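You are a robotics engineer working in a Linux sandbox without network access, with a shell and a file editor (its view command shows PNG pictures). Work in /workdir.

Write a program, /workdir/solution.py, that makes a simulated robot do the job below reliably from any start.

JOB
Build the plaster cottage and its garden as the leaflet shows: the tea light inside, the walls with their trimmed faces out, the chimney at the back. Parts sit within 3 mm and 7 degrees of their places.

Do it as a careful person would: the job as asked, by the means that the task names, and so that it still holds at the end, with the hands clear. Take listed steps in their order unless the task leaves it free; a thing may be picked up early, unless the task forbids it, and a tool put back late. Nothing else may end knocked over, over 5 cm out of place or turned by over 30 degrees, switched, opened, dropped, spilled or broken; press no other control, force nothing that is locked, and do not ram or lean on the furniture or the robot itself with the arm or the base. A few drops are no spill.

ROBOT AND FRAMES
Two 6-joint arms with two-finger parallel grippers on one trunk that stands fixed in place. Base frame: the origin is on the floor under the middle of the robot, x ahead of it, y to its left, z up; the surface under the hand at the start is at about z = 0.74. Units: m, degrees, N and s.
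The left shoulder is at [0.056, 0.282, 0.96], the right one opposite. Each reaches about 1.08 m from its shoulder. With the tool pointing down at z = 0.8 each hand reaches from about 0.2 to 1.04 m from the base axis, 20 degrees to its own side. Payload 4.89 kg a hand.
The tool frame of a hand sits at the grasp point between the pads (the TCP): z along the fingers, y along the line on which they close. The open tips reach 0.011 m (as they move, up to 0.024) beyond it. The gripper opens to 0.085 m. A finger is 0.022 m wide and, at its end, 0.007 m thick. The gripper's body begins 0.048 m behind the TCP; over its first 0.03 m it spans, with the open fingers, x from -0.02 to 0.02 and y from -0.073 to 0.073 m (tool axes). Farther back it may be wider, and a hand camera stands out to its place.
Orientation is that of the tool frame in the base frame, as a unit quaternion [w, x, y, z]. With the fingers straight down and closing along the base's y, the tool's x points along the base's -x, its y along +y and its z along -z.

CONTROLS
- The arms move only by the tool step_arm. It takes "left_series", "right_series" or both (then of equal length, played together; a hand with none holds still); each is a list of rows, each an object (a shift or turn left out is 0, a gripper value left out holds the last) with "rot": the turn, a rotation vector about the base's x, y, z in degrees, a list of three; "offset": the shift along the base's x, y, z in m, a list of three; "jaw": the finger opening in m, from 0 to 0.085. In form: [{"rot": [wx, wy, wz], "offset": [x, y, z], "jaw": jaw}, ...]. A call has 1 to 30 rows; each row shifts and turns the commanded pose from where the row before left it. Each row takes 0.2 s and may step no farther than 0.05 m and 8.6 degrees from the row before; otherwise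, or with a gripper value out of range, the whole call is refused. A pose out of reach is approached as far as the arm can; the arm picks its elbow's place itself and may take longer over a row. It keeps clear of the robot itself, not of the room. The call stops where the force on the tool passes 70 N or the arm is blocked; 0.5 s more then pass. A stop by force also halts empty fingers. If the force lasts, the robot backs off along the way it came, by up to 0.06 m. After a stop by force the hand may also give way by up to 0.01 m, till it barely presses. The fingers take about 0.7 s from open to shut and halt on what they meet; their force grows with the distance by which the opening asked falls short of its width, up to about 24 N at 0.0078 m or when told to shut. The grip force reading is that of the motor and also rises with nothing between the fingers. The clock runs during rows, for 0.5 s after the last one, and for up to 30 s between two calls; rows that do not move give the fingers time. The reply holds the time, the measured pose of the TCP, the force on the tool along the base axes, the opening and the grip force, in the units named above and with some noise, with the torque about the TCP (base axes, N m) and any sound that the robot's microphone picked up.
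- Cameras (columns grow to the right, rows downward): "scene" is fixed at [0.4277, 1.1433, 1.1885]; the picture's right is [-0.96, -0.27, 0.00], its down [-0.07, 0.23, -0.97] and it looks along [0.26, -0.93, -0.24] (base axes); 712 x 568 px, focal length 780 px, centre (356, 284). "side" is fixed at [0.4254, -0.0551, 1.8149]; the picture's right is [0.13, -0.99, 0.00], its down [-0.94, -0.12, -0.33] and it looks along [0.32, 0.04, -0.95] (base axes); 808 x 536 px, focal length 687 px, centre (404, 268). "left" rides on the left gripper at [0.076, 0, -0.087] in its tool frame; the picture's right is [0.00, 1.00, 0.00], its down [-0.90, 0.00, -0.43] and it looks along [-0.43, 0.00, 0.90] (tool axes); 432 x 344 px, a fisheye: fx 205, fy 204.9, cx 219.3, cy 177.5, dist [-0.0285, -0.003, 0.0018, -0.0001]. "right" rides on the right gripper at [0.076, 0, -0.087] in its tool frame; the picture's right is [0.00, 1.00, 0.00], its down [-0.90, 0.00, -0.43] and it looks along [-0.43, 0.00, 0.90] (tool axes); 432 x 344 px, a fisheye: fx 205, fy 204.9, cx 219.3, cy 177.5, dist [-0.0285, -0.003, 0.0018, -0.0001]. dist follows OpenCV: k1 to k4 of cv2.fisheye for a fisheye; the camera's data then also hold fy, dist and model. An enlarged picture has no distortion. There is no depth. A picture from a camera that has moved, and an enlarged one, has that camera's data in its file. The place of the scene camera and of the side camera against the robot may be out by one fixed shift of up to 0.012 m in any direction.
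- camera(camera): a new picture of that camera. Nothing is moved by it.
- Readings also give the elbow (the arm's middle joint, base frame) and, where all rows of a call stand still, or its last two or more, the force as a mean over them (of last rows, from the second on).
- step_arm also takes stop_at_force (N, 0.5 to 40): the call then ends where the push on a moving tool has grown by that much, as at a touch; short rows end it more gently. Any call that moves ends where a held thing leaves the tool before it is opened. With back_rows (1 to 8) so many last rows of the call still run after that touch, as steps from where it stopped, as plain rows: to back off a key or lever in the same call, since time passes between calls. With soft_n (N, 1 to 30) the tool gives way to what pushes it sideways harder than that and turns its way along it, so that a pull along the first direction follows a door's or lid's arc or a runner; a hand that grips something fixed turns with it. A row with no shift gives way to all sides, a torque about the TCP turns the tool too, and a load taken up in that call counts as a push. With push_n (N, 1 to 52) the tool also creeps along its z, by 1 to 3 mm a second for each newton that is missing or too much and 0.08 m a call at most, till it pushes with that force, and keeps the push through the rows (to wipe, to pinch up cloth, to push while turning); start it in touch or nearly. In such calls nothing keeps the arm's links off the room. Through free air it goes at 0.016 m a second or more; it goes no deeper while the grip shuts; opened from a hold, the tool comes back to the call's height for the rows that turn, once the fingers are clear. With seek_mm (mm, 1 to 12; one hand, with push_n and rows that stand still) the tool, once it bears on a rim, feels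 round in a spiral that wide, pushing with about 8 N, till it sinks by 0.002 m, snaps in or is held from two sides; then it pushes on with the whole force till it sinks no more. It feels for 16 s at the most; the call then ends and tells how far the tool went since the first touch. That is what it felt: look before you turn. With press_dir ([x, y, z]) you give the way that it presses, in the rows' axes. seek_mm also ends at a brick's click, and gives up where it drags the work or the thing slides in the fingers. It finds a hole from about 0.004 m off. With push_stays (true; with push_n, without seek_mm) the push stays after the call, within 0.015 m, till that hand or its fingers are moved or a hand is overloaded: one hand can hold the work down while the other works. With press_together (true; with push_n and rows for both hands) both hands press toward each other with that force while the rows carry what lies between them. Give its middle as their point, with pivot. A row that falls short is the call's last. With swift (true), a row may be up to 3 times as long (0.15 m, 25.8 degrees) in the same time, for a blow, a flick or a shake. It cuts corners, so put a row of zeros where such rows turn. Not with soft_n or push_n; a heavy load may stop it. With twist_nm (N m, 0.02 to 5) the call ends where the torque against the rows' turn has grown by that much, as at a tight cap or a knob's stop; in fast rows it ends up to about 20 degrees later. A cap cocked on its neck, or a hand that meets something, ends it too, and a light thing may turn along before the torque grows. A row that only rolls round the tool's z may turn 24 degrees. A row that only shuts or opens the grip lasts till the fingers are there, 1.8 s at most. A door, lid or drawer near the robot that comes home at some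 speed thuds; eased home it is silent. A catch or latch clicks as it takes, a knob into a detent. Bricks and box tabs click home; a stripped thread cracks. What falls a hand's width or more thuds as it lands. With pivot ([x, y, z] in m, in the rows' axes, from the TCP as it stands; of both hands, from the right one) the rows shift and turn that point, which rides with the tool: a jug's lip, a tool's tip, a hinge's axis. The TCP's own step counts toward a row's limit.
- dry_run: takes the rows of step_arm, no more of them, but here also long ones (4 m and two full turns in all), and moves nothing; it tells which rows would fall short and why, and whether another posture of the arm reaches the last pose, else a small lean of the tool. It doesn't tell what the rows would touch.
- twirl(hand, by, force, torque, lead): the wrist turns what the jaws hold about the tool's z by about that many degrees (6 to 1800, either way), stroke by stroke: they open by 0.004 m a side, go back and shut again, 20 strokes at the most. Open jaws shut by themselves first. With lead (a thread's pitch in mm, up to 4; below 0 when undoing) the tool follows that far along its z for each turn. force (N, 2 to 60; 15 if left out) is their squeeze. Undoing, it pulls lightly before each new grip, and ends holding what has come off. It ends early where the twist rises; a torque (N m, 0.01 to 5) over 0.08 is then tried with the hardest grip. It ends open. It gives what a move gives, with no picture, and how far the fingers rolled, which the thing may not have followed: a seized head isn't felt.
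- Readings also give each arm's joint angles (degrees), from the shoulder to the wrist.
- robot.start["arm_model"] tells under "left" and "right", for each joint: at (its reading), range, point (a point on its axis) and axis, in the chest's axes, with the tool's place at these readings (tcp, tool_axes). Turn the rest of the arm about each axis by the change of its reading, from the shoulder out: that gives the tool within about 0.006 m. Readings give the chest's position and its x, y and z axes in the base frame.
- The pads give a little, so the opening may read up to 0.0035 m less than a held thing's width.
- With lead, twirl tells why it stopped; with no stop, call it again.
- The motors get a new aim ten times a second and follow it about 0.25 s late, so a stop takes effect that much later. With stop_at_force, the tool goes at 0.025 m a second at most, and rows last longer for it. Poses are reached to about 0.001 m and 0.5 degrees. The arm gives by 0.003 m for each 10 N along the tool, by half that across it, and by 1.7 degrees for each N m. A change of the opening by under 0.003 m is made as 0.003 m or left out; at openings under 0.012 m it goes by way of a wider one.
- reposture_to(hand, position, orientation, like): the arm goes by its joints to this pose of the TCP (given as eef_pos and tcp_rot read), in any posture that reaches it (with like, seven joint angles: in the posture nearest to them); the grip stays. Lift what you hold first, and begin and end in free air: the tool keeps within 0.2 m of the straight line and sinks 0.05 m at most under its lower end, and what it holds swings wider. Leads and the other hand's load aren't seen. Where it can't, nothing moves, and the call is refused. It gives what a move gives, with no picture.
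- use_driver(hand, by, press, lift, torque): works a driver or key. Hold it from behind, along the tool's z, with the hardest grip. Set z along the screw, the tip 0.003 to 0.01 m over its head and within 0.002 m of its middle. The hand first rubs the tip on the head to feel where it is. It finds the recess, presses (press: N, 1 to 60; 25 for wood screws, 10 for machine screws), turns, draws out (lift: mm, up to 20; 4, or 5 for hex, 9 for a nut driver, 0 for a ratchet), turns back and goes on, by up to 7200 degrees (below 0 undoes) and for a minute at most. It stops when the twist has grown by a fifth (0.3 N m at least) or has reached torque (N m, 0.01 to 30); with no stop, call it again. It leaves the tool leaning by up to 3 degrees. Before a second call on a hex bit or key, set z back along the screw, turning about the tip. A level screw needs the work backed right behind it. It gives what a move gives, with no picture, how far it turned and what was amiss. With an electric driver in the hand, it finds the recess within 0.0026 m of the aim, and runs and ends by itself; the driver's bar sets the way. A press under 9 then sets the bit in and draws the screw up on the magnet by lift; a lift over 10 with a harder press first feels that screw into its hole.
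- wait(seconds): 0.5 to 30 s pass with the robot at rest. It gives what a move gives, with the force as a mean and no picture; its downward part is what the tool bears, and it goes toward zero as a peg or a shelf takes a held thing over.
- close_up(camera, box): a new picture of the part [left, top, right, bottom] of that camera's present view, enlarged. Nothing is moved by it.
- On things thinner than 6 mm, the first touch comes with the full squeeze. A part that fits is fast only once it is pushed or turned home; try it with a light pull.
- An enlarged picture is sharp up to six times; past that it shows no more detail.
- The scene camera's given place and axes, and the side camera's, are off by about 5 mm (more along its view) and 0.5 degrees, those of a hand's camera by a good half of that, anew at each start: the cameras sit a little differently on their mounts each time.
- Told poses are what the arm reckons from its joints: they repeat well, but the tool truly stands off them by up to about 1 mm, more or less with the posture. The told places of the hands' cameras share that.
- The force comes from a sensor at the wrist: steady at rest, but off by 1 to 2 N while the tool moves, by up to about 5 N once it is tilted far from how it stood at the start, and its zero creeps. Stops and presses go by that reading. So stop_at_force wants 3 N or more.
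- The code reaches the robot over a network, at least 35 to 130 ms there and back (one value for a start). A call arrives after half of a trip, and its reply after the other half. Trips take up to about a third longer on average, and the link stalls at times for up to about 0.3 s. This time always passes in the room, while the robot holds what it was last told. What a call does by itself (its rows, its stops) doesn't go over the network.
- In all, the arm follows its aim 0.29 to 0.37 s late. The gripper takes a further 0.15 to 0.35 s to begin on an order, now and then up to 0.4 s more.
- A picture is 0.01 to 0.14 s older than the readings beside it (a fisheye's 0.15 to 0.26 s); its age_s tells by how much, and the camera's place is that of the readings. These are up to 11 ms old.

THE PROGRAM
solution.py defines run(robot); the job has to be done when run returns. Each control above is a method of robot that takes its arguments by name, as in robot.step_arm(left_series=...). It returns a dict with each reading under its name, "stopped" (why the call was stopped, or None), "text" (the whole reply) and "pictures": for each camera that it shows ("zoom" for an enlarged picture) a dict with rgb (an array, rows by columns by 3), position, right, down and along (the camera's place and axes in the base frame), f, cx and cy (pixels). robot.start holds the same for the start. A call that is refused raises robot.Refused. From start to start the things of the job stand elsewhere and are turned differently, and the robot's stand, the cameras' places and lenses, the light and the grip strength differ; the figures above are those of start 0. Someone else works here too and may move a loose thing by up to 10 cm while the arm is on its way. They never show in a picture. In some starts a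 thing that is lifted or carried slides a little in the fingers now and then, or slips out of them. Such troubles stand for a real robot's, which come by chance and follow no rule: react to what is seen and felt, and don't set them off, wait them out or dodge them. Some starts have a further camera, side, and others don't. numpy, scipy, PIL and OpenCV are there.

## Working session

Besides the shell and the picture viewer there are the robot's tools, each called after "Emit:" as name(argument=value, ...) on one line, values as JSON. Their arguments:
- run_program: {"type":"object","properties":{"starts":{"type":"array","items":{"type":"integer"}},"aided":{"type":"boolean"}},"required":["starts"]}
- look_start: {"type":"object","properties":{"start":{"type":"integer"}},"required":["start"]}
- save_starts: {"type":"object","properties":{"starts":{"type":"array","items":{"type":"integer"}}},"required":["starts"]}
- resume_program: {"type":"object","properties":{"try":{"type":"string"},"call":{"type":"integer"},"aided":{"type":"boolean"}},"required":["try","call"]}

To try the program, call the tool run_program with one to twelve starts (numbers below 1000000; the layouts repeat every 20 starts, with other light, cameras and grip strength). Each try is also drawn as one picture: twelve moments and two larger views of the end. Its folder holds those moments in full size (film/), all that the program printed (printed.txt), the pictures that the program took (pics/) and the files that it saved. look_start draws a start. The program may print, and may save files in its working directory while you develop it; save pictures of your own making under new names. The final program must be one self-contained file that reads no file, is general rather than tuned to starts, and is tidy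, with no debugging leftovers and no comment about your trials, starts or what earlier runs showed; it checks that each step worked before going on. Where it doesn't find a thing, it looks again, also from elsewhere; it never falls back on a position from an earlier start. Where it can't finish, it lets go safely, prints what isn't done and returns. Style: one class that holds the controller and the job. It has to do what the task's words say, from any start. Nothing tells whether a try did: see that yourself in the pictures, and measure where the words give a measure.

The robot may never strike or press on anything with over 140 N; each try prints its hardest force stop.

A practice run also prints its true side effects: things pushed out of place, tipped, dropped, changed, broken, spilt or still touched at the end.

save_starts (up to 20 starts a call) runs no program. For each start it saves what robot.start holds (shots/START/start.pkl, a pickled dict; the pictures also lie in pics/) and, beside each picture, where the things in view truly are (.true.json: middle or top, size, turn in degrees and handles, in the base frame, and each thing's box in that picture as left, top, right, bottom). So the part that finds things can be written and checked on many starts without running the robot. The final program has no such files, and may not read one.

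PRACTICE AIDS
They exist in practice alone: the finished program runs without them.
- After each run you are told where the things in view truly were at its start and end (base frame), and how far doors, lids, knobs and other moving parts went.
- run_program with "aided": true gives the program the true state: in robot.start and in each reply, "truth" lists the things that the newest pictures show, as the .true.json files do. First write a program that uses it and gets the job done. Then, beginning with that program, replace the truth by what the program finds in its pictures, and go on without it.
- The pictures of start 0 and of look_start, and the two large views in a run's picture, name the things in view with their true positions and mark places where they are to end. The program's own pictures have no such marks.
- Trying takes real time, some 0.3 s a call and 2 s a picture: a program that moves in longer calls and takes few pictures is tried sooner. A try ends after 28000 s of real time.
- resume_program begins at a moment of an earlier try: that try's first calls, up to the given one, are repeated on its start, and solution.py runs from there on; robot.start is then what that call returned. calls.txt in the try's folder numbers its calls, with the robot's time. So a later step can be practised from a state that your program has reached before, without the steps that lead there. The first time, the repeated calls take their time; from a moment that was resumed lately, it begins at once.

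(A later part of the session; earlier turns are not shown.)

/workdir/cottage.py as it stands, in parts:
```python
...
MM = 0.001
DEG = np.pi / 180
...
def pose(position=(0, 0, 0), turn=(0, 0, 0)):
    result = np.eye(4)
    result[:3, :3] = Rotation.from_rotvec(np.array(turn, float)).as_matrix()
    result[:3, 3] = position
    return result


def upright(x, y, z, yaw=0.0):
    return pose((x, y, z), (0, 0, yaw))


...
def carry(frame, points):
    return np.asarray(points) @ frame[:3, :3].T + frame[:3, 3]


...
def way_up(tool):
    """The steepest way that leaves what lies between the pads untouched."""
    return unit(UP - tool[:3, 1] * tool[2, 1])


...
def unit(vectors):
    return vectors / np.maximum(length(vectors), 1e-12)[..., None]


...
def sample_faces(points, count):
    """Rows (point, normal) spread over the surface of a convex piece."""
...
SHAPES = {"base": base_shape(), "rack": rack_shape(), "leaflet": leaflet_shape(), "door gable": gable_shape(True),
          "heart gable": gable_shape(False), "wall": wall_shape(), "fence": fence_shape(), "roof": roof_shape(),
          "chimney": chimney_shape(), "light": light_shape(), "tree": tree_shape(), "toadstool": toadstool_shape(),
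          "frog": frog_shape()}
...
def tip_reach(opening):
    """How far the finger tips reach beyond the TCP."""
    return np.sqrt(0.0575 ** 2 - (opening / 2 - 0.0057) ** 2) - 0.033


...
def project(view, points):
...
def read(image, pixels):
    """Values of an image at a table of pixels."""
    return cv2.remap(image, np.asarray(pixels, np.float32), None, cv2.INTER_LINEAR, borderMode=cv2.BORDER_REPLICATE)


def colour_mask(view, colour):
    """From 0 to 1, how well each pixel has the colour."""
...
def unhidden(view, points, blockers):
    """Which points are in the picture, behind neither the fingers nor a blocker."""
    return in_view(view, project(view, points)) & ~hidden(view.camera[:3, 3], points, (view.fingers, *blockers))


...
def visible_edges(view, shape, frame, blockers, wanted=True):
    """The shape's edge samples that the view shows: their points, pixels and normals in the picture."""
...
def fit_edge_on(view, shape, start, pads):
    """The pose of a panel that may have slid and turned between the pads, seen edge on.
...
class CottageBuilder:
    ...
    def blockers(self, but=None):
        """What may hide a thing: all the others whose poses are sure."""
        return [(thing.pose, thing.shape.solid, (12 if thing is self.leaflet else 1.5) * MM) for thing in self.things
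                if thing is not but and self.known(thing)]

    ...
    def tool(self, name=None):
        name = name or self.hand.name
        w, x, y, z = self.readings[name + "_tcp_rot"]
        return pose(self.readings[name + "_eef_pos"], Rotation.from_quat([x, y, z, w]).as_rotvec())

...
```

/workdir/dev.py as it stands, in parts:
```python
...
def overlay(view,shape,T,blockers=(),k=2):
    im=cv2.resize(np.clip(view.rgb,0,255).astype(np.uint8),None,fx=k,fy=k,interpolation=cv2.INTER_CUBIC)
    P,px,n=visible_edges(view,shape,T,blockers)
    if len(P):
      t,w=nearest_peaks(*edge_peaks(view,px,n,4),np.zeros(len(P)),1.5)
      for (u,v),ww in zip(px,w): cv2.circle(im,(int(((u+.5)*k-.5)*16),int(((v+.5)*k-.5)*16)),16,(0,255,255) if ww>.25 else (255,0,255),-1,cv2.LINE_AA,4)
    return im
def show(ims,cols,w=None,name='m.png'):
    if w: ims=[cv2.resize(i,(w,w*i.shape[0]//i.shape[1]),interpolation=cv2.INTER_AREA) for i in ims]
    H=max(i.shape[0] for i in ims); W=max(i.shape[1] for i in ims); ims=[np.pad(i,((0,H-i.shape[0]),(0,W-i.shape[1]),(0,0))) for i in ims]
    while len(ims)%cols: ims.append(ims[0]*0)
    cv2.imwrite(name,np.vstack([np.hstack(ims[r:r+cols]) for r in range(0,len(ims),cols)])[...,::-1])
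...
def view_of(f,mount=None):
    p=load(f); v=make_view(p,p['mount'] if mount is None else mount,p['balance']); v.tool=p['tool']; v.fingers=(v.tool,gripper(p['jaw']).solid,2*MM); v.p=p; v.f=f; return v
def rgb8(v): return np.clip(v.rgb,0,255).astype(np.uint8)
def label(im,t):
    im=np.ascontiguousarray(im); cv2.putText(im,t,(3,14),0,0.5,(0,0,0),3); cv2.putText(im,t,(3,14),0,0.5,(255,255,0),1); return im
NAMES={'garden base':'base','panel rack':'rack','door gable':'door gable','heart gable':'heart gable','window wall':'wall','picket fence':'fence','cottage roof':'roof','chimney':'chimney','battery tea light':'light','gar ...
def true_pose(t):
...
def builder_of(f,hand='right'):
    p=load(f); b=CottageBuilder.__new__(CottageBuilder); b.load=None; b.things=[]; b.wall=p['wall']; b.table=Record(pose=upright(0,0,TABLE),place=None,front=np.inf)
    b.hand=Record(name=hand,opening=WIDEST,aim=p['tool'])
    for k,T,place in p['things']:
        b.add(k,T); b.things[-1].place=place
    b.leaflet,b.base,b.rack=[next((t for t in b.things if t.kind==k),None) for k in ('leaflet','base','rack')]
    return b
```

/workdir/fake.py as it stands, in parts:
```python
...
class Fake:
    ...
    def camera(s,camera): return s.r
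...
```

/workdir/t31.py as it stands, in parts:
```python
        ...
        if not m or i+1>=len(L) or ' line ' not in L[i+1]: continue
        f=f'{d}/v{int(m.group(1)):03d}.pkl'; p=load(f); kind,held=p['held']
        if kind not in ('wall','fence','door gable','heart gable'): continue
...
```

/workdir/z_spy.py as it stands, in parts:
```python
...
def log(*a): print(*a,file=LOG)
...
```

View /workdir/m.png

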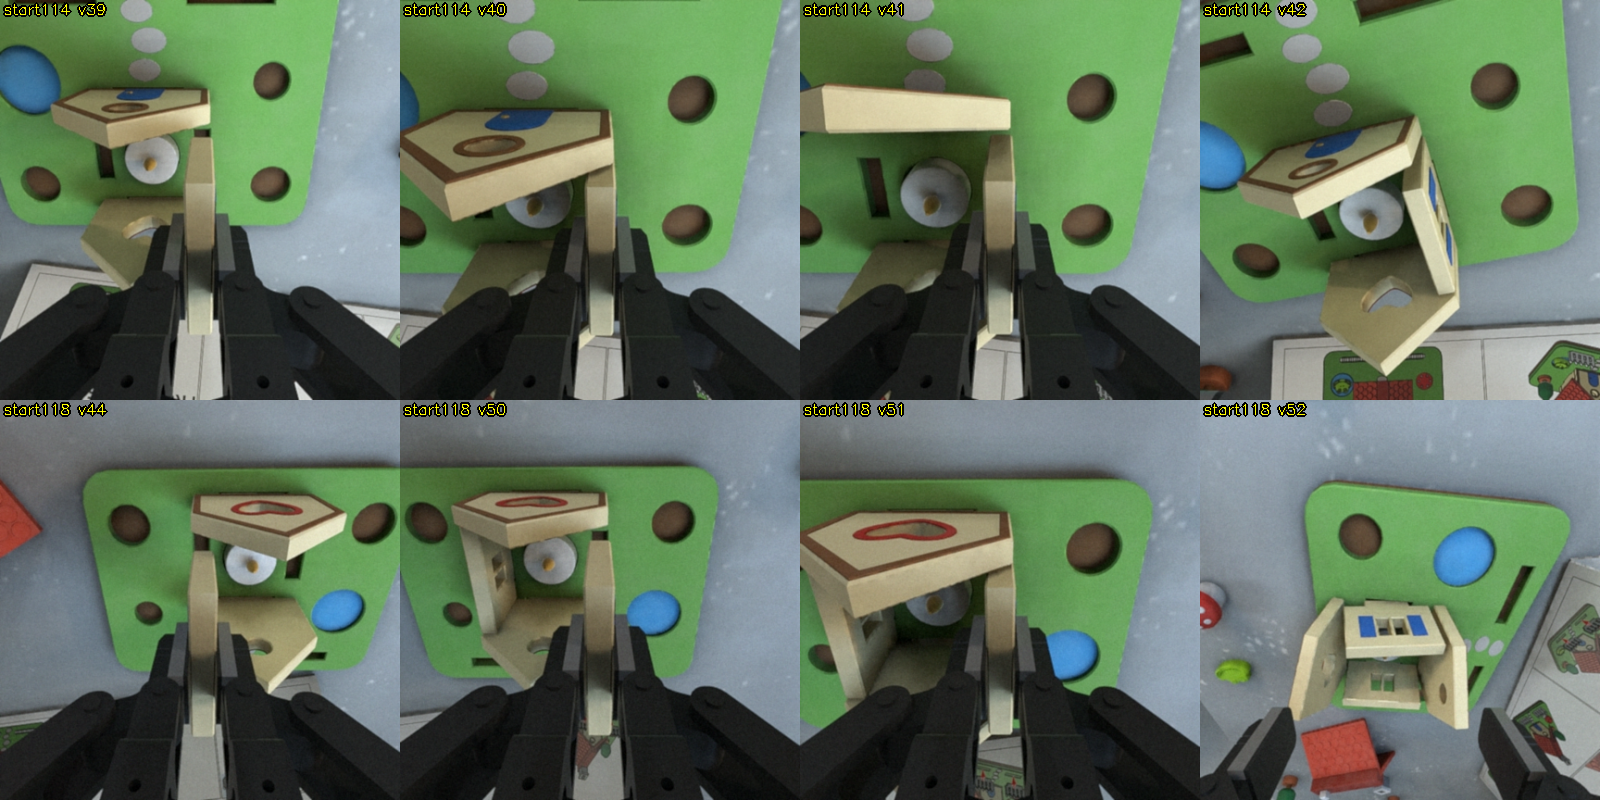

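```bash
cd /workdir && cat > t32.py <<'E'
from dev import *
ims=[]
for f in sys.argv[1:]:
    v=view_of(f'runs/{f}.pkl'); kind,held=v.p['held']; sh=SHAPES[kind]
    pads=v.tool@pose((0,0,tip_reach(.01)-8*MM)); pads[:3,0],pads[:3,2]=np.cross(way_up(pads),pads[:3,1]),-way_up(pads)
    r=fit_edge_on(v,sh,v.tool@held,pads); P=v.tool@held; Q=r.pose
    print(f,r.change/[MM,MM,DEG],r.share)
    mid=(np.abs(sh.directions[:,1])>.9)&(np.abs(sh.points[:,1])<.1*MM); im=cv2.resize(rgb8(v),None,fx=2,fy=2,interpolation=cv2.INTER_CUBIC)
    for T,col,s in ((P,(0,255,255),-1),(Q,(255,0,255),1)):
        for u,w in visible_edges(v,sh,T,(),mid)[1]*2+.5: cv2.line(im,(int(u+s*25),int(w)),(int(u+s*60),int(w)),col,1)
    u=int(visible_edges(v,sh,P,(),mid)[1][:,0].mean()*2); ims.append(label(im[200:800,u-90:u+90].copy(),f[9:]))
show(ims,len(ims))
E
python3 t32.py 029_start118/v042 029_start118/v043 029_start118/v044 029_start118/v045 029_start118/v050 029_start114/v038 029_start114/v039 029_start114/v040 029_start114/v041
```

```text
029_start118/v042 [ 1.03 -0.95 -0.26] 1.0
029_start118/v043 [-0.05 -2.38  4.49] 0.9029781899941264
029_start118/v044 [ 0.96 -0.6  -0.44] 1.0
029_start118/v045 [ 0.11 -2.05  3.54] 0.8493180744222025
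029_start118/v050 [ 0.93 -1.24 -0.05] 0.9383829128467659
029_start114/v038 [ 1.2  -1.96 -0.21] 1.0
029_start114/v039 [ 1.24 -2.06 -0.28] 1.0
029_start114/v040 [ 0.14 -0.93 -1.2 ] 0.6669663432058409
029_start114/v041 [-0.65 -0.67 -2.34] 0.8420889888176385
```

View /workdir/m.png

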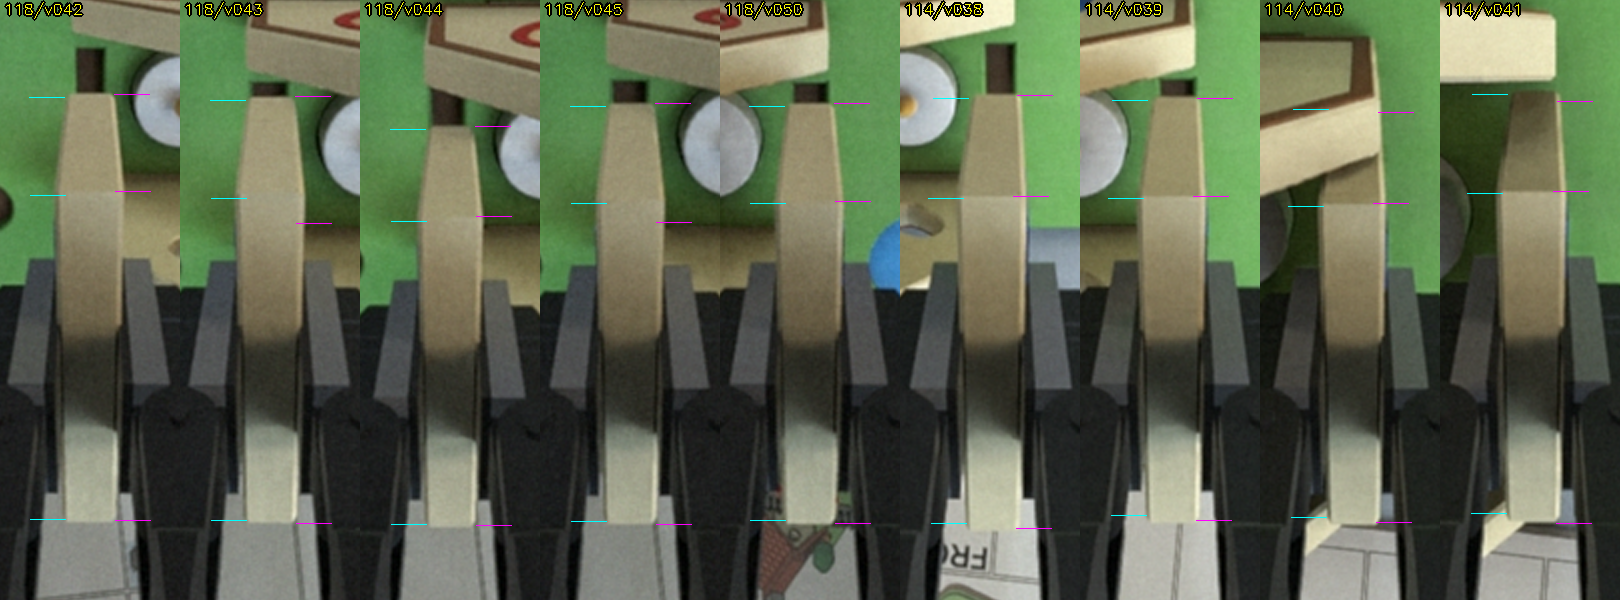

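```bash
cd /workdir && awk '/PLAN right wall/{c++} c>=1' runs/029_start119/log.txt | cut -c1-190 | sed -n 6,44p
```

```text
215s c129 r   squeeze 9.4>9.9/0 6.0>9.9/18
215s c129 r   gripped wall [-0.3 -0.3 -0.2] gap 9.9 18.2
217s c130 r   TRUE-SLIDE wall [  0.2  -0.1 -21.1] tilt 1 gap 9.9 z 0.777 rows 4
   STOP 131 stopped in row 3 (right hand): the held thing left the tool; the commanded pose is now the measured one
218s c131 r   TRUE-SLIDE wall [   7.7  -11.7 -101.3] tilt 90 gap 4.1 z 0.761 rows 27
218s c131 r RECOVER NoneType: None
222s c134 r   TRUE-SLIDE wall [  0.7   0.2 -22.2] tilt 90 gap 5.6 z 0.761 rows 4
226s c135 r   TRUE-SLIDE wall [ 98.4 170.3  28.3] tilt 0 gap 5.6 z 0.776 rows 14
226s c136 r v39   in hand wall centre [-0.2  1.6] foot -0.7 turn 1.0 true [ 106.6  158.6 -116.5] tilt 0
228s c137 r   TRUE-SLIDE wall [ -0.5  -0.5 106.8] tilt 0 gap 5.6 z 0.776 rows 5
228s c138 r v40   in hand wall centre [-0.6  4.6] foot -2.8 turn 4.5 true [106.1 158.1  -9.7] tilt 0
229s c139 r   TRUE-SLIDE wall [-0.9 -0.2  2.7] tilt 0 gap 5.6 z 0.776 rows 2
229s c139 r   line 1 [-0.3 -0.1 -0.4] [-0.   0.1  0.1] spare 382
234s c140 r   TRUE-SLIDE wall [ 0.4 -0.  25.9] tilt 0 gap 5.6 z 0.776 rows 19
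234s c140 r   feel True load [-0.6 -0.1 -0.2 -0.   0.1  0.1] [ 0.2 -0.5  0.4]
237s c142 r == PLAN right wall right  cost 0.5 [ 0.  -0.  55.5 -0.  -0.  -0. ] w 10 at [ 638.4 -325.   739.7    0.     0.   180. ] cpu 0
239s c144 r v41 confirm wall FAIL merit 0.01 share 0.01 n 254 d [-2.5  4.4  1. ] err [-108.1 -153.6   -8.1] yaw -79.0 tilt 0
241s c146 r v42 confirm wall FAIL merit 0.01 share 0.01 n 330 d [0.1 4.6 1.5] err [-105.5 -153.4   -8.1] yaw -78.5 tilt 0
241s c146 r MISS wall inspect 1534
241s c146 r RECOVER NoneType: None
244s c148 r LOCATE wall 0.638 -0.325
252s c154 r HUNT [43, 44, 45] wall merit 0.28 share 0.55 whole 0.89 tilt 17 [ 652.6 -213.   748.8   -5.9  -15.9   78.7] err [-99.2 -43.2  -0.3] yaw 178.7 tilt 0
252s c154 r LOCATE wall 0.600 -0.250
265s c160 r HUNT [46, 47, 48] wall merit 0.28 share 0.55 whole 0.86 tilt 22 [ 659.6 -176.   743.4   -0.6  -21.7   82.9] err [-95.   -8.7  -6.5] yaw -177.1 tilt 0
265s c160 r LOCATE wall 0.600 -0.450
279s c166 r HUNT [49, 50, 51] wall merit 0.24 share 0.49 whole 1.00 tilt 11 [ 543.2 -463.9  739.3   -1.8  -10.6  -90. ] err [-206. -296.   -9.] yaw 10.0 tilt 0
279s c166 r LOCATE wall 0.800 -0.250
286s c168 r v52 confirm base  merit 0.98 share 1.00 n 593 d [0.5 0.2 0. ] err [-0.  -0.1  0. ] yaw 0.4 tilt 0
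293s c172 r HUNT [52, 53, 54] wall merit 0.24 share 0.48 whole 0.82 tilt 31 [ 882.2 -227.8  753.4   -6.6  -29.1   78.9] err [123.9 -57.6   1.5] yaw 178.9 tilt 0
293s c172 r LOCATE wall 0.800 -0.450
305s c178 r HUNT [55, 56, 57] wall merit 0.15 share 0.48 whole 0.45 tilt 74 [ 804.3 -548.4  742.2  -53.1   14.4  164.2] err [  67.4 -355.3  -25.9] yaw -95.8 tilt 0
305s c178 r LOCATE wall 0.600 -0.050
319s c184 r HUNT [58, 59, 60] wall merit 0.26 share 0.53 whole 0.93 tilt 26 [673.   54.4 750.   25.1  -3.2 171. ] err [ -63.6 -161.    14.3] yaw -82.0 tilt 90
319s c184 r LOCATE wall 0.800 -0.050
332s c190 r HUNT [61, 62, 63] wall merit 0.19 share 0.38 whole 0.88 tilt 22 [715.9  49.9 748.5  21.2  -5.2 170.3] err [ -21.7 -163.5   13.5] yaw -82.7 tilt 90
332s c190 r LOCATE wall 0.600 -0.650
343s c194 r HUNT [64, 65] wall merit 0.26 share 0.51 whole 1.00 tilt 7 [ 541.3 -539.2  744.9   -6.9   -2.1  -90.3] err [-203.7 -368.8   -3.2] yaw 9.7 tilt 0
343s c194 r LOCATE wall 0.800 -0.650
350s c198 r HUNT [66, 67] wall merit 0.23 share 0.47 whole 1.00 tilt 26 [ 701.  -726.3  751.7  -24.8   -3.3    1.6] err [ -44.6 -547.1    1. ] yaw 101.6 tilt 0
```

```bash
cd /workdir && awk '/PLAN right wall/{c++} c>=1' runs/029_start119/log.txt | cut -c1-190 | sed -n '45,200p' | grep -v "LOCATE\|RECOVER\|confirm base" | head -40
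```

```text
362s c204 r HUNT [68, 69, 70] wall merit 0.37 share 0.75 whole 0.77 tilt 23 [ 992.8 -212.9  747.3    2.8  -22.1  -82.1] err [237.9 -47.3  -2.8] yaw 17.9 tilt 0
362s c204 r == PLAN right wall right relay cost 1.1 [  0.    0.9  43.4   6.9  -0.  -90. ] w 68 at [ 992.8 -212.9  747.3    2.8  -22.1  -82.1] cpu 0
368s c206 r v71 confirm wall  merit 0.35 share 0.70 n 118 d [-2.5 -0.9  1.4] err [235.5 -48.5  -2.8] yaw 19.3 tilt 0
370s c208 r v72 hover wall share 0.24 merit 0.00 n 303 [-1.3 -0.2  0.6] err [235.5 -48.5  -2.8] yaw 19.3 tilt 0
370s c208 r MISS wall take 1610
381s c216 r HUNT [73, 74, 75] wall merit 0.38 share 0.76 whole 0.85 tilt 22 [ 986.2 -184.6  749.7    6.4  -20.1  102.1] err [232.4 -20.7  -0.1] yaw -157.9 tilt 0
392s c222 r HUNT [76, 77, 78] wall merit 0.38 share 0.81 whole 0.65 tilt 21 [ 995.8 -212.   738.3    2.4  -20.4  -80.8] err [241.7 -46.2 -11.4] yaw 19.2 tilt 0
404s c228 r HUNT [79, 80, 81] wall merit 0.36 share 0.73 whole 0.75 tilt 27 [ 980.6 -142.9  747.8    6.9  -25.1  -79.4] err [224.3  20.7  -3.1] yaw 20.6 tilt 0
416s c234 r HUNT [82, 83, 84] wall merit 0.17 share 0.36 whole 0.65 tilt 18 [ 785.4 -268.6  742.1   18.    -1.9   -9.7] err [  40.5 -110.4   -7.2] yaw 90.3 tilt 0
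428s c240 r HUNT [85, 86, 87] wall merit 0.10 share 0.20 whole 0.98 tilt 9 [ 883.1 -476.3  744.7   -6.     7.2   62.9] err [ 142.6 -306.4   -3.5] yaw 162.9 tilt 0
442s c246 r HUNT [88, 89, 90] wall merit 0.19 share 0.38 whole 0.84 tilt 13 [727.7  48.5 746.4  11.6  -6.3 168.3] err [ -10.3 -160.2   12.8] yaw -84.7 tilt 90
455s c252 r HUNT [91, 92, 93] wall merit 0.15 share 0.30 whole 0.72 tilt 30 [ 805.2 -521.7  755.2  -28.7    2.9  165.7] err [  62.6 -340.6    3.6] yaw -94.3 tilt 0
474s c259 l HUNT [94, 95, 96] wall merit 0.18 share 0.35 whole 0.70 tilt 30 [953.2  33.6 748.8  -2.7 -28.1 -84.1] err [ 204.4 -168.1   12.3] yaw 22.9 tilt 90
489s c266 r HUNT [97, 98, 99] wall merit 0.24 share 0.48 whole 0.83 tilt 23 [ 662.7 -168.   742.4   -8.4  -21.    77.9] err [-91.6   3.1  -7.8] yaw 177.9 tilt 0
489s c266 r == PLAN right wall right relay cost 1.1 [ 0.  -0.6 43.4 -5.5  0.  90. ] w 68 at [ 986.2 -184.6  749.7    6.4  -20.1  102.1] cpu 0
496s c268 r v100 confirm wall FAIL merit 0.29 share 0.57 n 150 d [-2.4 -0.6 -1.7] err [229.8 -21.   -0.1] yaw -159.6 tilt 0
498s c270 r v101 confirm wall  merit 0.31 share 0.63 n 126 d [ 0.8 -1.6 -1.6] err [233.1 -22.1  -0.1] yaw -159.5 tilt 0
500s c272 r v102 hover wall share 0.27 merit 0.13 n 198 [0.7 0.3 0.4] err [233.1 -22.1  -0.1] yaw -159.5 tilt 0
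500s c272 r MISS wall take 1610
511s c280 r HUNT [103, 104, 105] wall merit 0.36 share 0.75 whole 0.67 tilt 22 [ 990.7 -185.8  743.8    4.   -20.8   99.5] err [236.5 -20.8  -6. ] yaw -160.5 tilt 0
524s c286 r HUNT [106, 107, 108] wall merit 0.40 share 0.79 whole 0.78 tilt 21 [ 987.7 -185.9  748.4    6.1  -20.1  100.4] err [233.9 -21.9  -1.4] yaw -159.6 tilt 0
536s c292 r HUNT [109, 110, 111] wall merit 0.35 share 0.70 whole 0.82 tilt 27 [ 981.2 -153.7  750.3    3.5  -25.7  -81. ] err [224.6  11.6  -0.6] yaw 19.0 tilt 0
548s c298 r HUNT [112, 113, 114] wall merit 0.16 share 0.36 whole 0.64 tilt 17 [ 785.2 -269.7  740.    16.7   -3.4   -9.5] err [  39.5 -110.9   -9.1] yaw 90.5 tilt 0
560s c304 r HUNT [115, 116, 117] wall merit 0.19 share 0.38 whole 0.94 tilt 22 [711.7  48.5 753.   20.5  -7.7 169.3] err [ -27.1 -164.5   18. ] yaw -83.7 tilt 90
574s c310 r HUNT [118, 119, 120] wall merit 0.10 share 0.20 whole 0.98 tilt 9 [ 883.7 -475.7  745.6   -5.7    6.5   63.1] err [ 142.9 -305.9   -2.5] yaw 163.1 tilt 0
587s c316 r HUNT [121, 122, 123] wall merit 0.17 share 0.33 whole 0.92 tilt 16 [ 781.3 -520.9  745.9   -2.   -15.3   74.5] err [  29.8 -352.9   -2.9] yaw 174.5 tilt 0
605s c323 l HUNT [124, 125, 126] wall merit 0.18 share 0.36 whole 0.85 tilt 28 [938.4  94.  756.4   6.4 -26.  -79.7] err [ 190.6 -112.1   20.3] yaw 27.3 tilt 90
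605s c323 l == PLAN right wall right relay cost 1.5 [-0.  -0.6 43.4 -5.3  0.  90. ] w 68 at [ 987.7 -185.9  748.4    6.1  -20.1  100.4] cpu 0
623s c332 r v127 confirm wall FAIL merit 0.28 share 0.56 n 150 d [-4.  -0.5  0.1] err [229.8 -22.5  -1.4] yaw -159.5 tilt 0
624s c334 r v128 confirm wall  merit 0.32 share 0.63 n 126 d [0.  0.8 0.3] err [233.9 -21.2  -1.4] yaw -159.3 tilt 0
626s c336 r v129 hover wall share 0.28 merit 0.14 n 195 [1.6 0.2 0.4] err [233.9 -21.2  -1.4] yaw -159.3 tilt 0
626s c336 r MISS wall take 1610
638s c344 r HUNT [130, 131, 132] wall merit 0.36 share 0.73 whole 0.70 tilt 21 [ 990.1 -185.7  743.8    3.7  -20.2   99.3] err [236.2 -20.5  -5.9] yaw -160.7 tilt 0
650s c350 r HUNT [133, 134, 135] wall merit 0.42 share 0.83 whole 0.77 tilt 22 [ 990.3 -201.7  747.9    2.3  -21.4  -80.4] err [235.8 -35.8  -2. ] yaw 19.6 tilt 0
662s c356 r HUNT [136, 137, 138] wall merit 0.34 share 0.69 whole 0.80 tilt 28 [ 979.3 -140.1  749.2   11.4  -24.3  -77.3] err [223.3  21.3  -1.9] yaw 22.7 tilt 0
674s c362 r HUNT [139, 140, 141] wall merit 0.14 share 0.46 whole 0.42 tilt 58 [ 823.  -262.3  741.     8.9   48.    80.3] err [102.5 -99.7 -20.2] yaw -179.7 tilt 0
687s c368 r HUNT [142, 143, 144] wall merit 0.20 share 0.40 whole 0.97 tilt 18 [714.2  45.1 754.   17.2  -3.  175.2] err [ -22.3 -166.4   19.8] yaw -77.8 tilt 90
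700s c374 r HUNT [145, 146, 147] wall merit 0.10 share 0.20 whole 0.94 tilt 91 [ 916.1 -485.8  744.8  -17.9  -54.4 -108.1] err [ 145.4 -310.   -31.8] yaw -8.1 tilt 0
713s c380 r HUNT [148, 149, 150] wall merit 0.17 share 0.34 whole 0.92 tilt 15 [ 780.2 -522.4  748.2   -1.3  -14.9   74.6] err [  28.9 -354.8   -0.6] yaw 174.6 tilt 0
713s c380 r == PLAN right wall right relay cost 1.1 [  0.    0.7  43.4   6.   -0.  -90. ] w 68 at [ 990.3 -201.7  747.9    2.3  -21.4  -80.4] cpu 0
```

```bash
cd /workdir && cat > t35.py <<'E'
from dev import *
import re,collections
S=collections.defaultdict(list)
for d in sorted(glob.glob('runs/02[079]_start*')):
    L=open(d+'/log.txt').read()
    for m in re.finditer(r'v(\d+) confirm (wall|heart gable|door gable)  merit \S+ share (0\.[89])',L):
        v=view_of(f'{d}/v{int(m.group(1)):03d}.pkl'); b=builder_of(v.f)
        for t in b.things:
            if t.kind in ('wall','heart gable','door gable'):
                rows=sample_faces(t.shape.pieces[0],200); P=carry(t.pose,rows[:,:3]); N=rows[:,3:]@t.pose[:3,:3].T
                for nm,sel in (('back',rows[:,4]>.9),('rim',np.abs(rows[:,4])<.1),('front',rows[:,4]<-.9)):
                    ok=sel&((unit(v.camera[:3,3]-P)*N).sum(1)>.25); ok[ok]=unhidden(v,P[ok],b.blockers(t))
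                    if ok.sum()>12: S[t.kind[-5:]+' '+nm].append(np.median(read(v.hsv,project(v,P[ok])[None])[0],axis=0))
                    if ok.sum()>12: S['wood score '+t.kind[-5:]+nm].append(np.repeat(read(colour_mask(v,'wood'),project(v,P[ok])[None]).mean(),3))
for k,a in sorted(S.items()):
    a=np.array(a); print(k,len(a),*[np.percentile(a[:,j],[1,10,50,90,99]) for j in range(1 if 'score' in k else 3)])
ims=[]
T=upright(.9903,-.2017,.7479)@pose(turn=(2.3*DEG,-21.4*DEG,0))@upright(0,0,0,-80.4*DEG)
for i in (133,134,135):
    v=view_of(f'runs/029_start119/v{i:03d}.pkl'); b=builder_of(v.f); im=overlay(v,SHAPES['wall'],T,b.blockers(),1)
    for u in visible_edges(v,SHAPES['leaflet'],b.leaflet.pose,())[1]: cv2.circle(im,tuple(u.astype(int)),1,(255,0,0),-1)
    ims.append(im)
show(ims,3)
E
python3 t35.py
```

```text
gable back 60 [46.61 48.62 52.16 59.03 63.9 ] [0.18 0.24 0.31 0.35 0.37] [ 80.97  86.83 125.07 157.24 181.53]
gable front 64 [35.33 38.56 44.8  56.33 65.55] [0.23 0.26 0.33 0.38 0.4 ] [104.73 119.44 145.21 167.36 197.83]
gable rim 156 [45.87 47.55 52.49 60.24 78.41] [0.12 0.15 0.2  0.25 0.37] [122.29 134.38 171.37 215.32 227.1 ]
wall back 28 [41.09 42.27 48.34 52.72 77.32] [0.21 0.26 0.38 0.42 0.43] [ 64.86  69.49  79.31 160.47 185.11]
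wall front 52 [40.28 41.46 48.23 60.86 63.59] [0.21 0.26 0.31 0.35 0.38] [ 69.37  78.06 132.94 176.79 222.25]
wall rim 195 [43.15 47.58 53.77 61.65 86.98] [0.04 0.12 0.15 0.2  0.3 ] [129.87 167.96 207.09 241.68 257.56]
wood score gableback 60 [0.6  0.8  0.92 0.97 1.  ]
wood score gablefront 64 [0.52 0.81 0.87 1.   1.  ]
wood score gablerim 156 [0.19 0.54 0.81 0.98 1.  ]
wood score wallback 28 [0.42 0.66 0.87 1.   1.  ]
wood score wallfront 52 [0.6  0.7  0.77 0.89 1.  ]
wood score wallrim 195 [0.11 0.41 0.72 0.96 1.  ]
```

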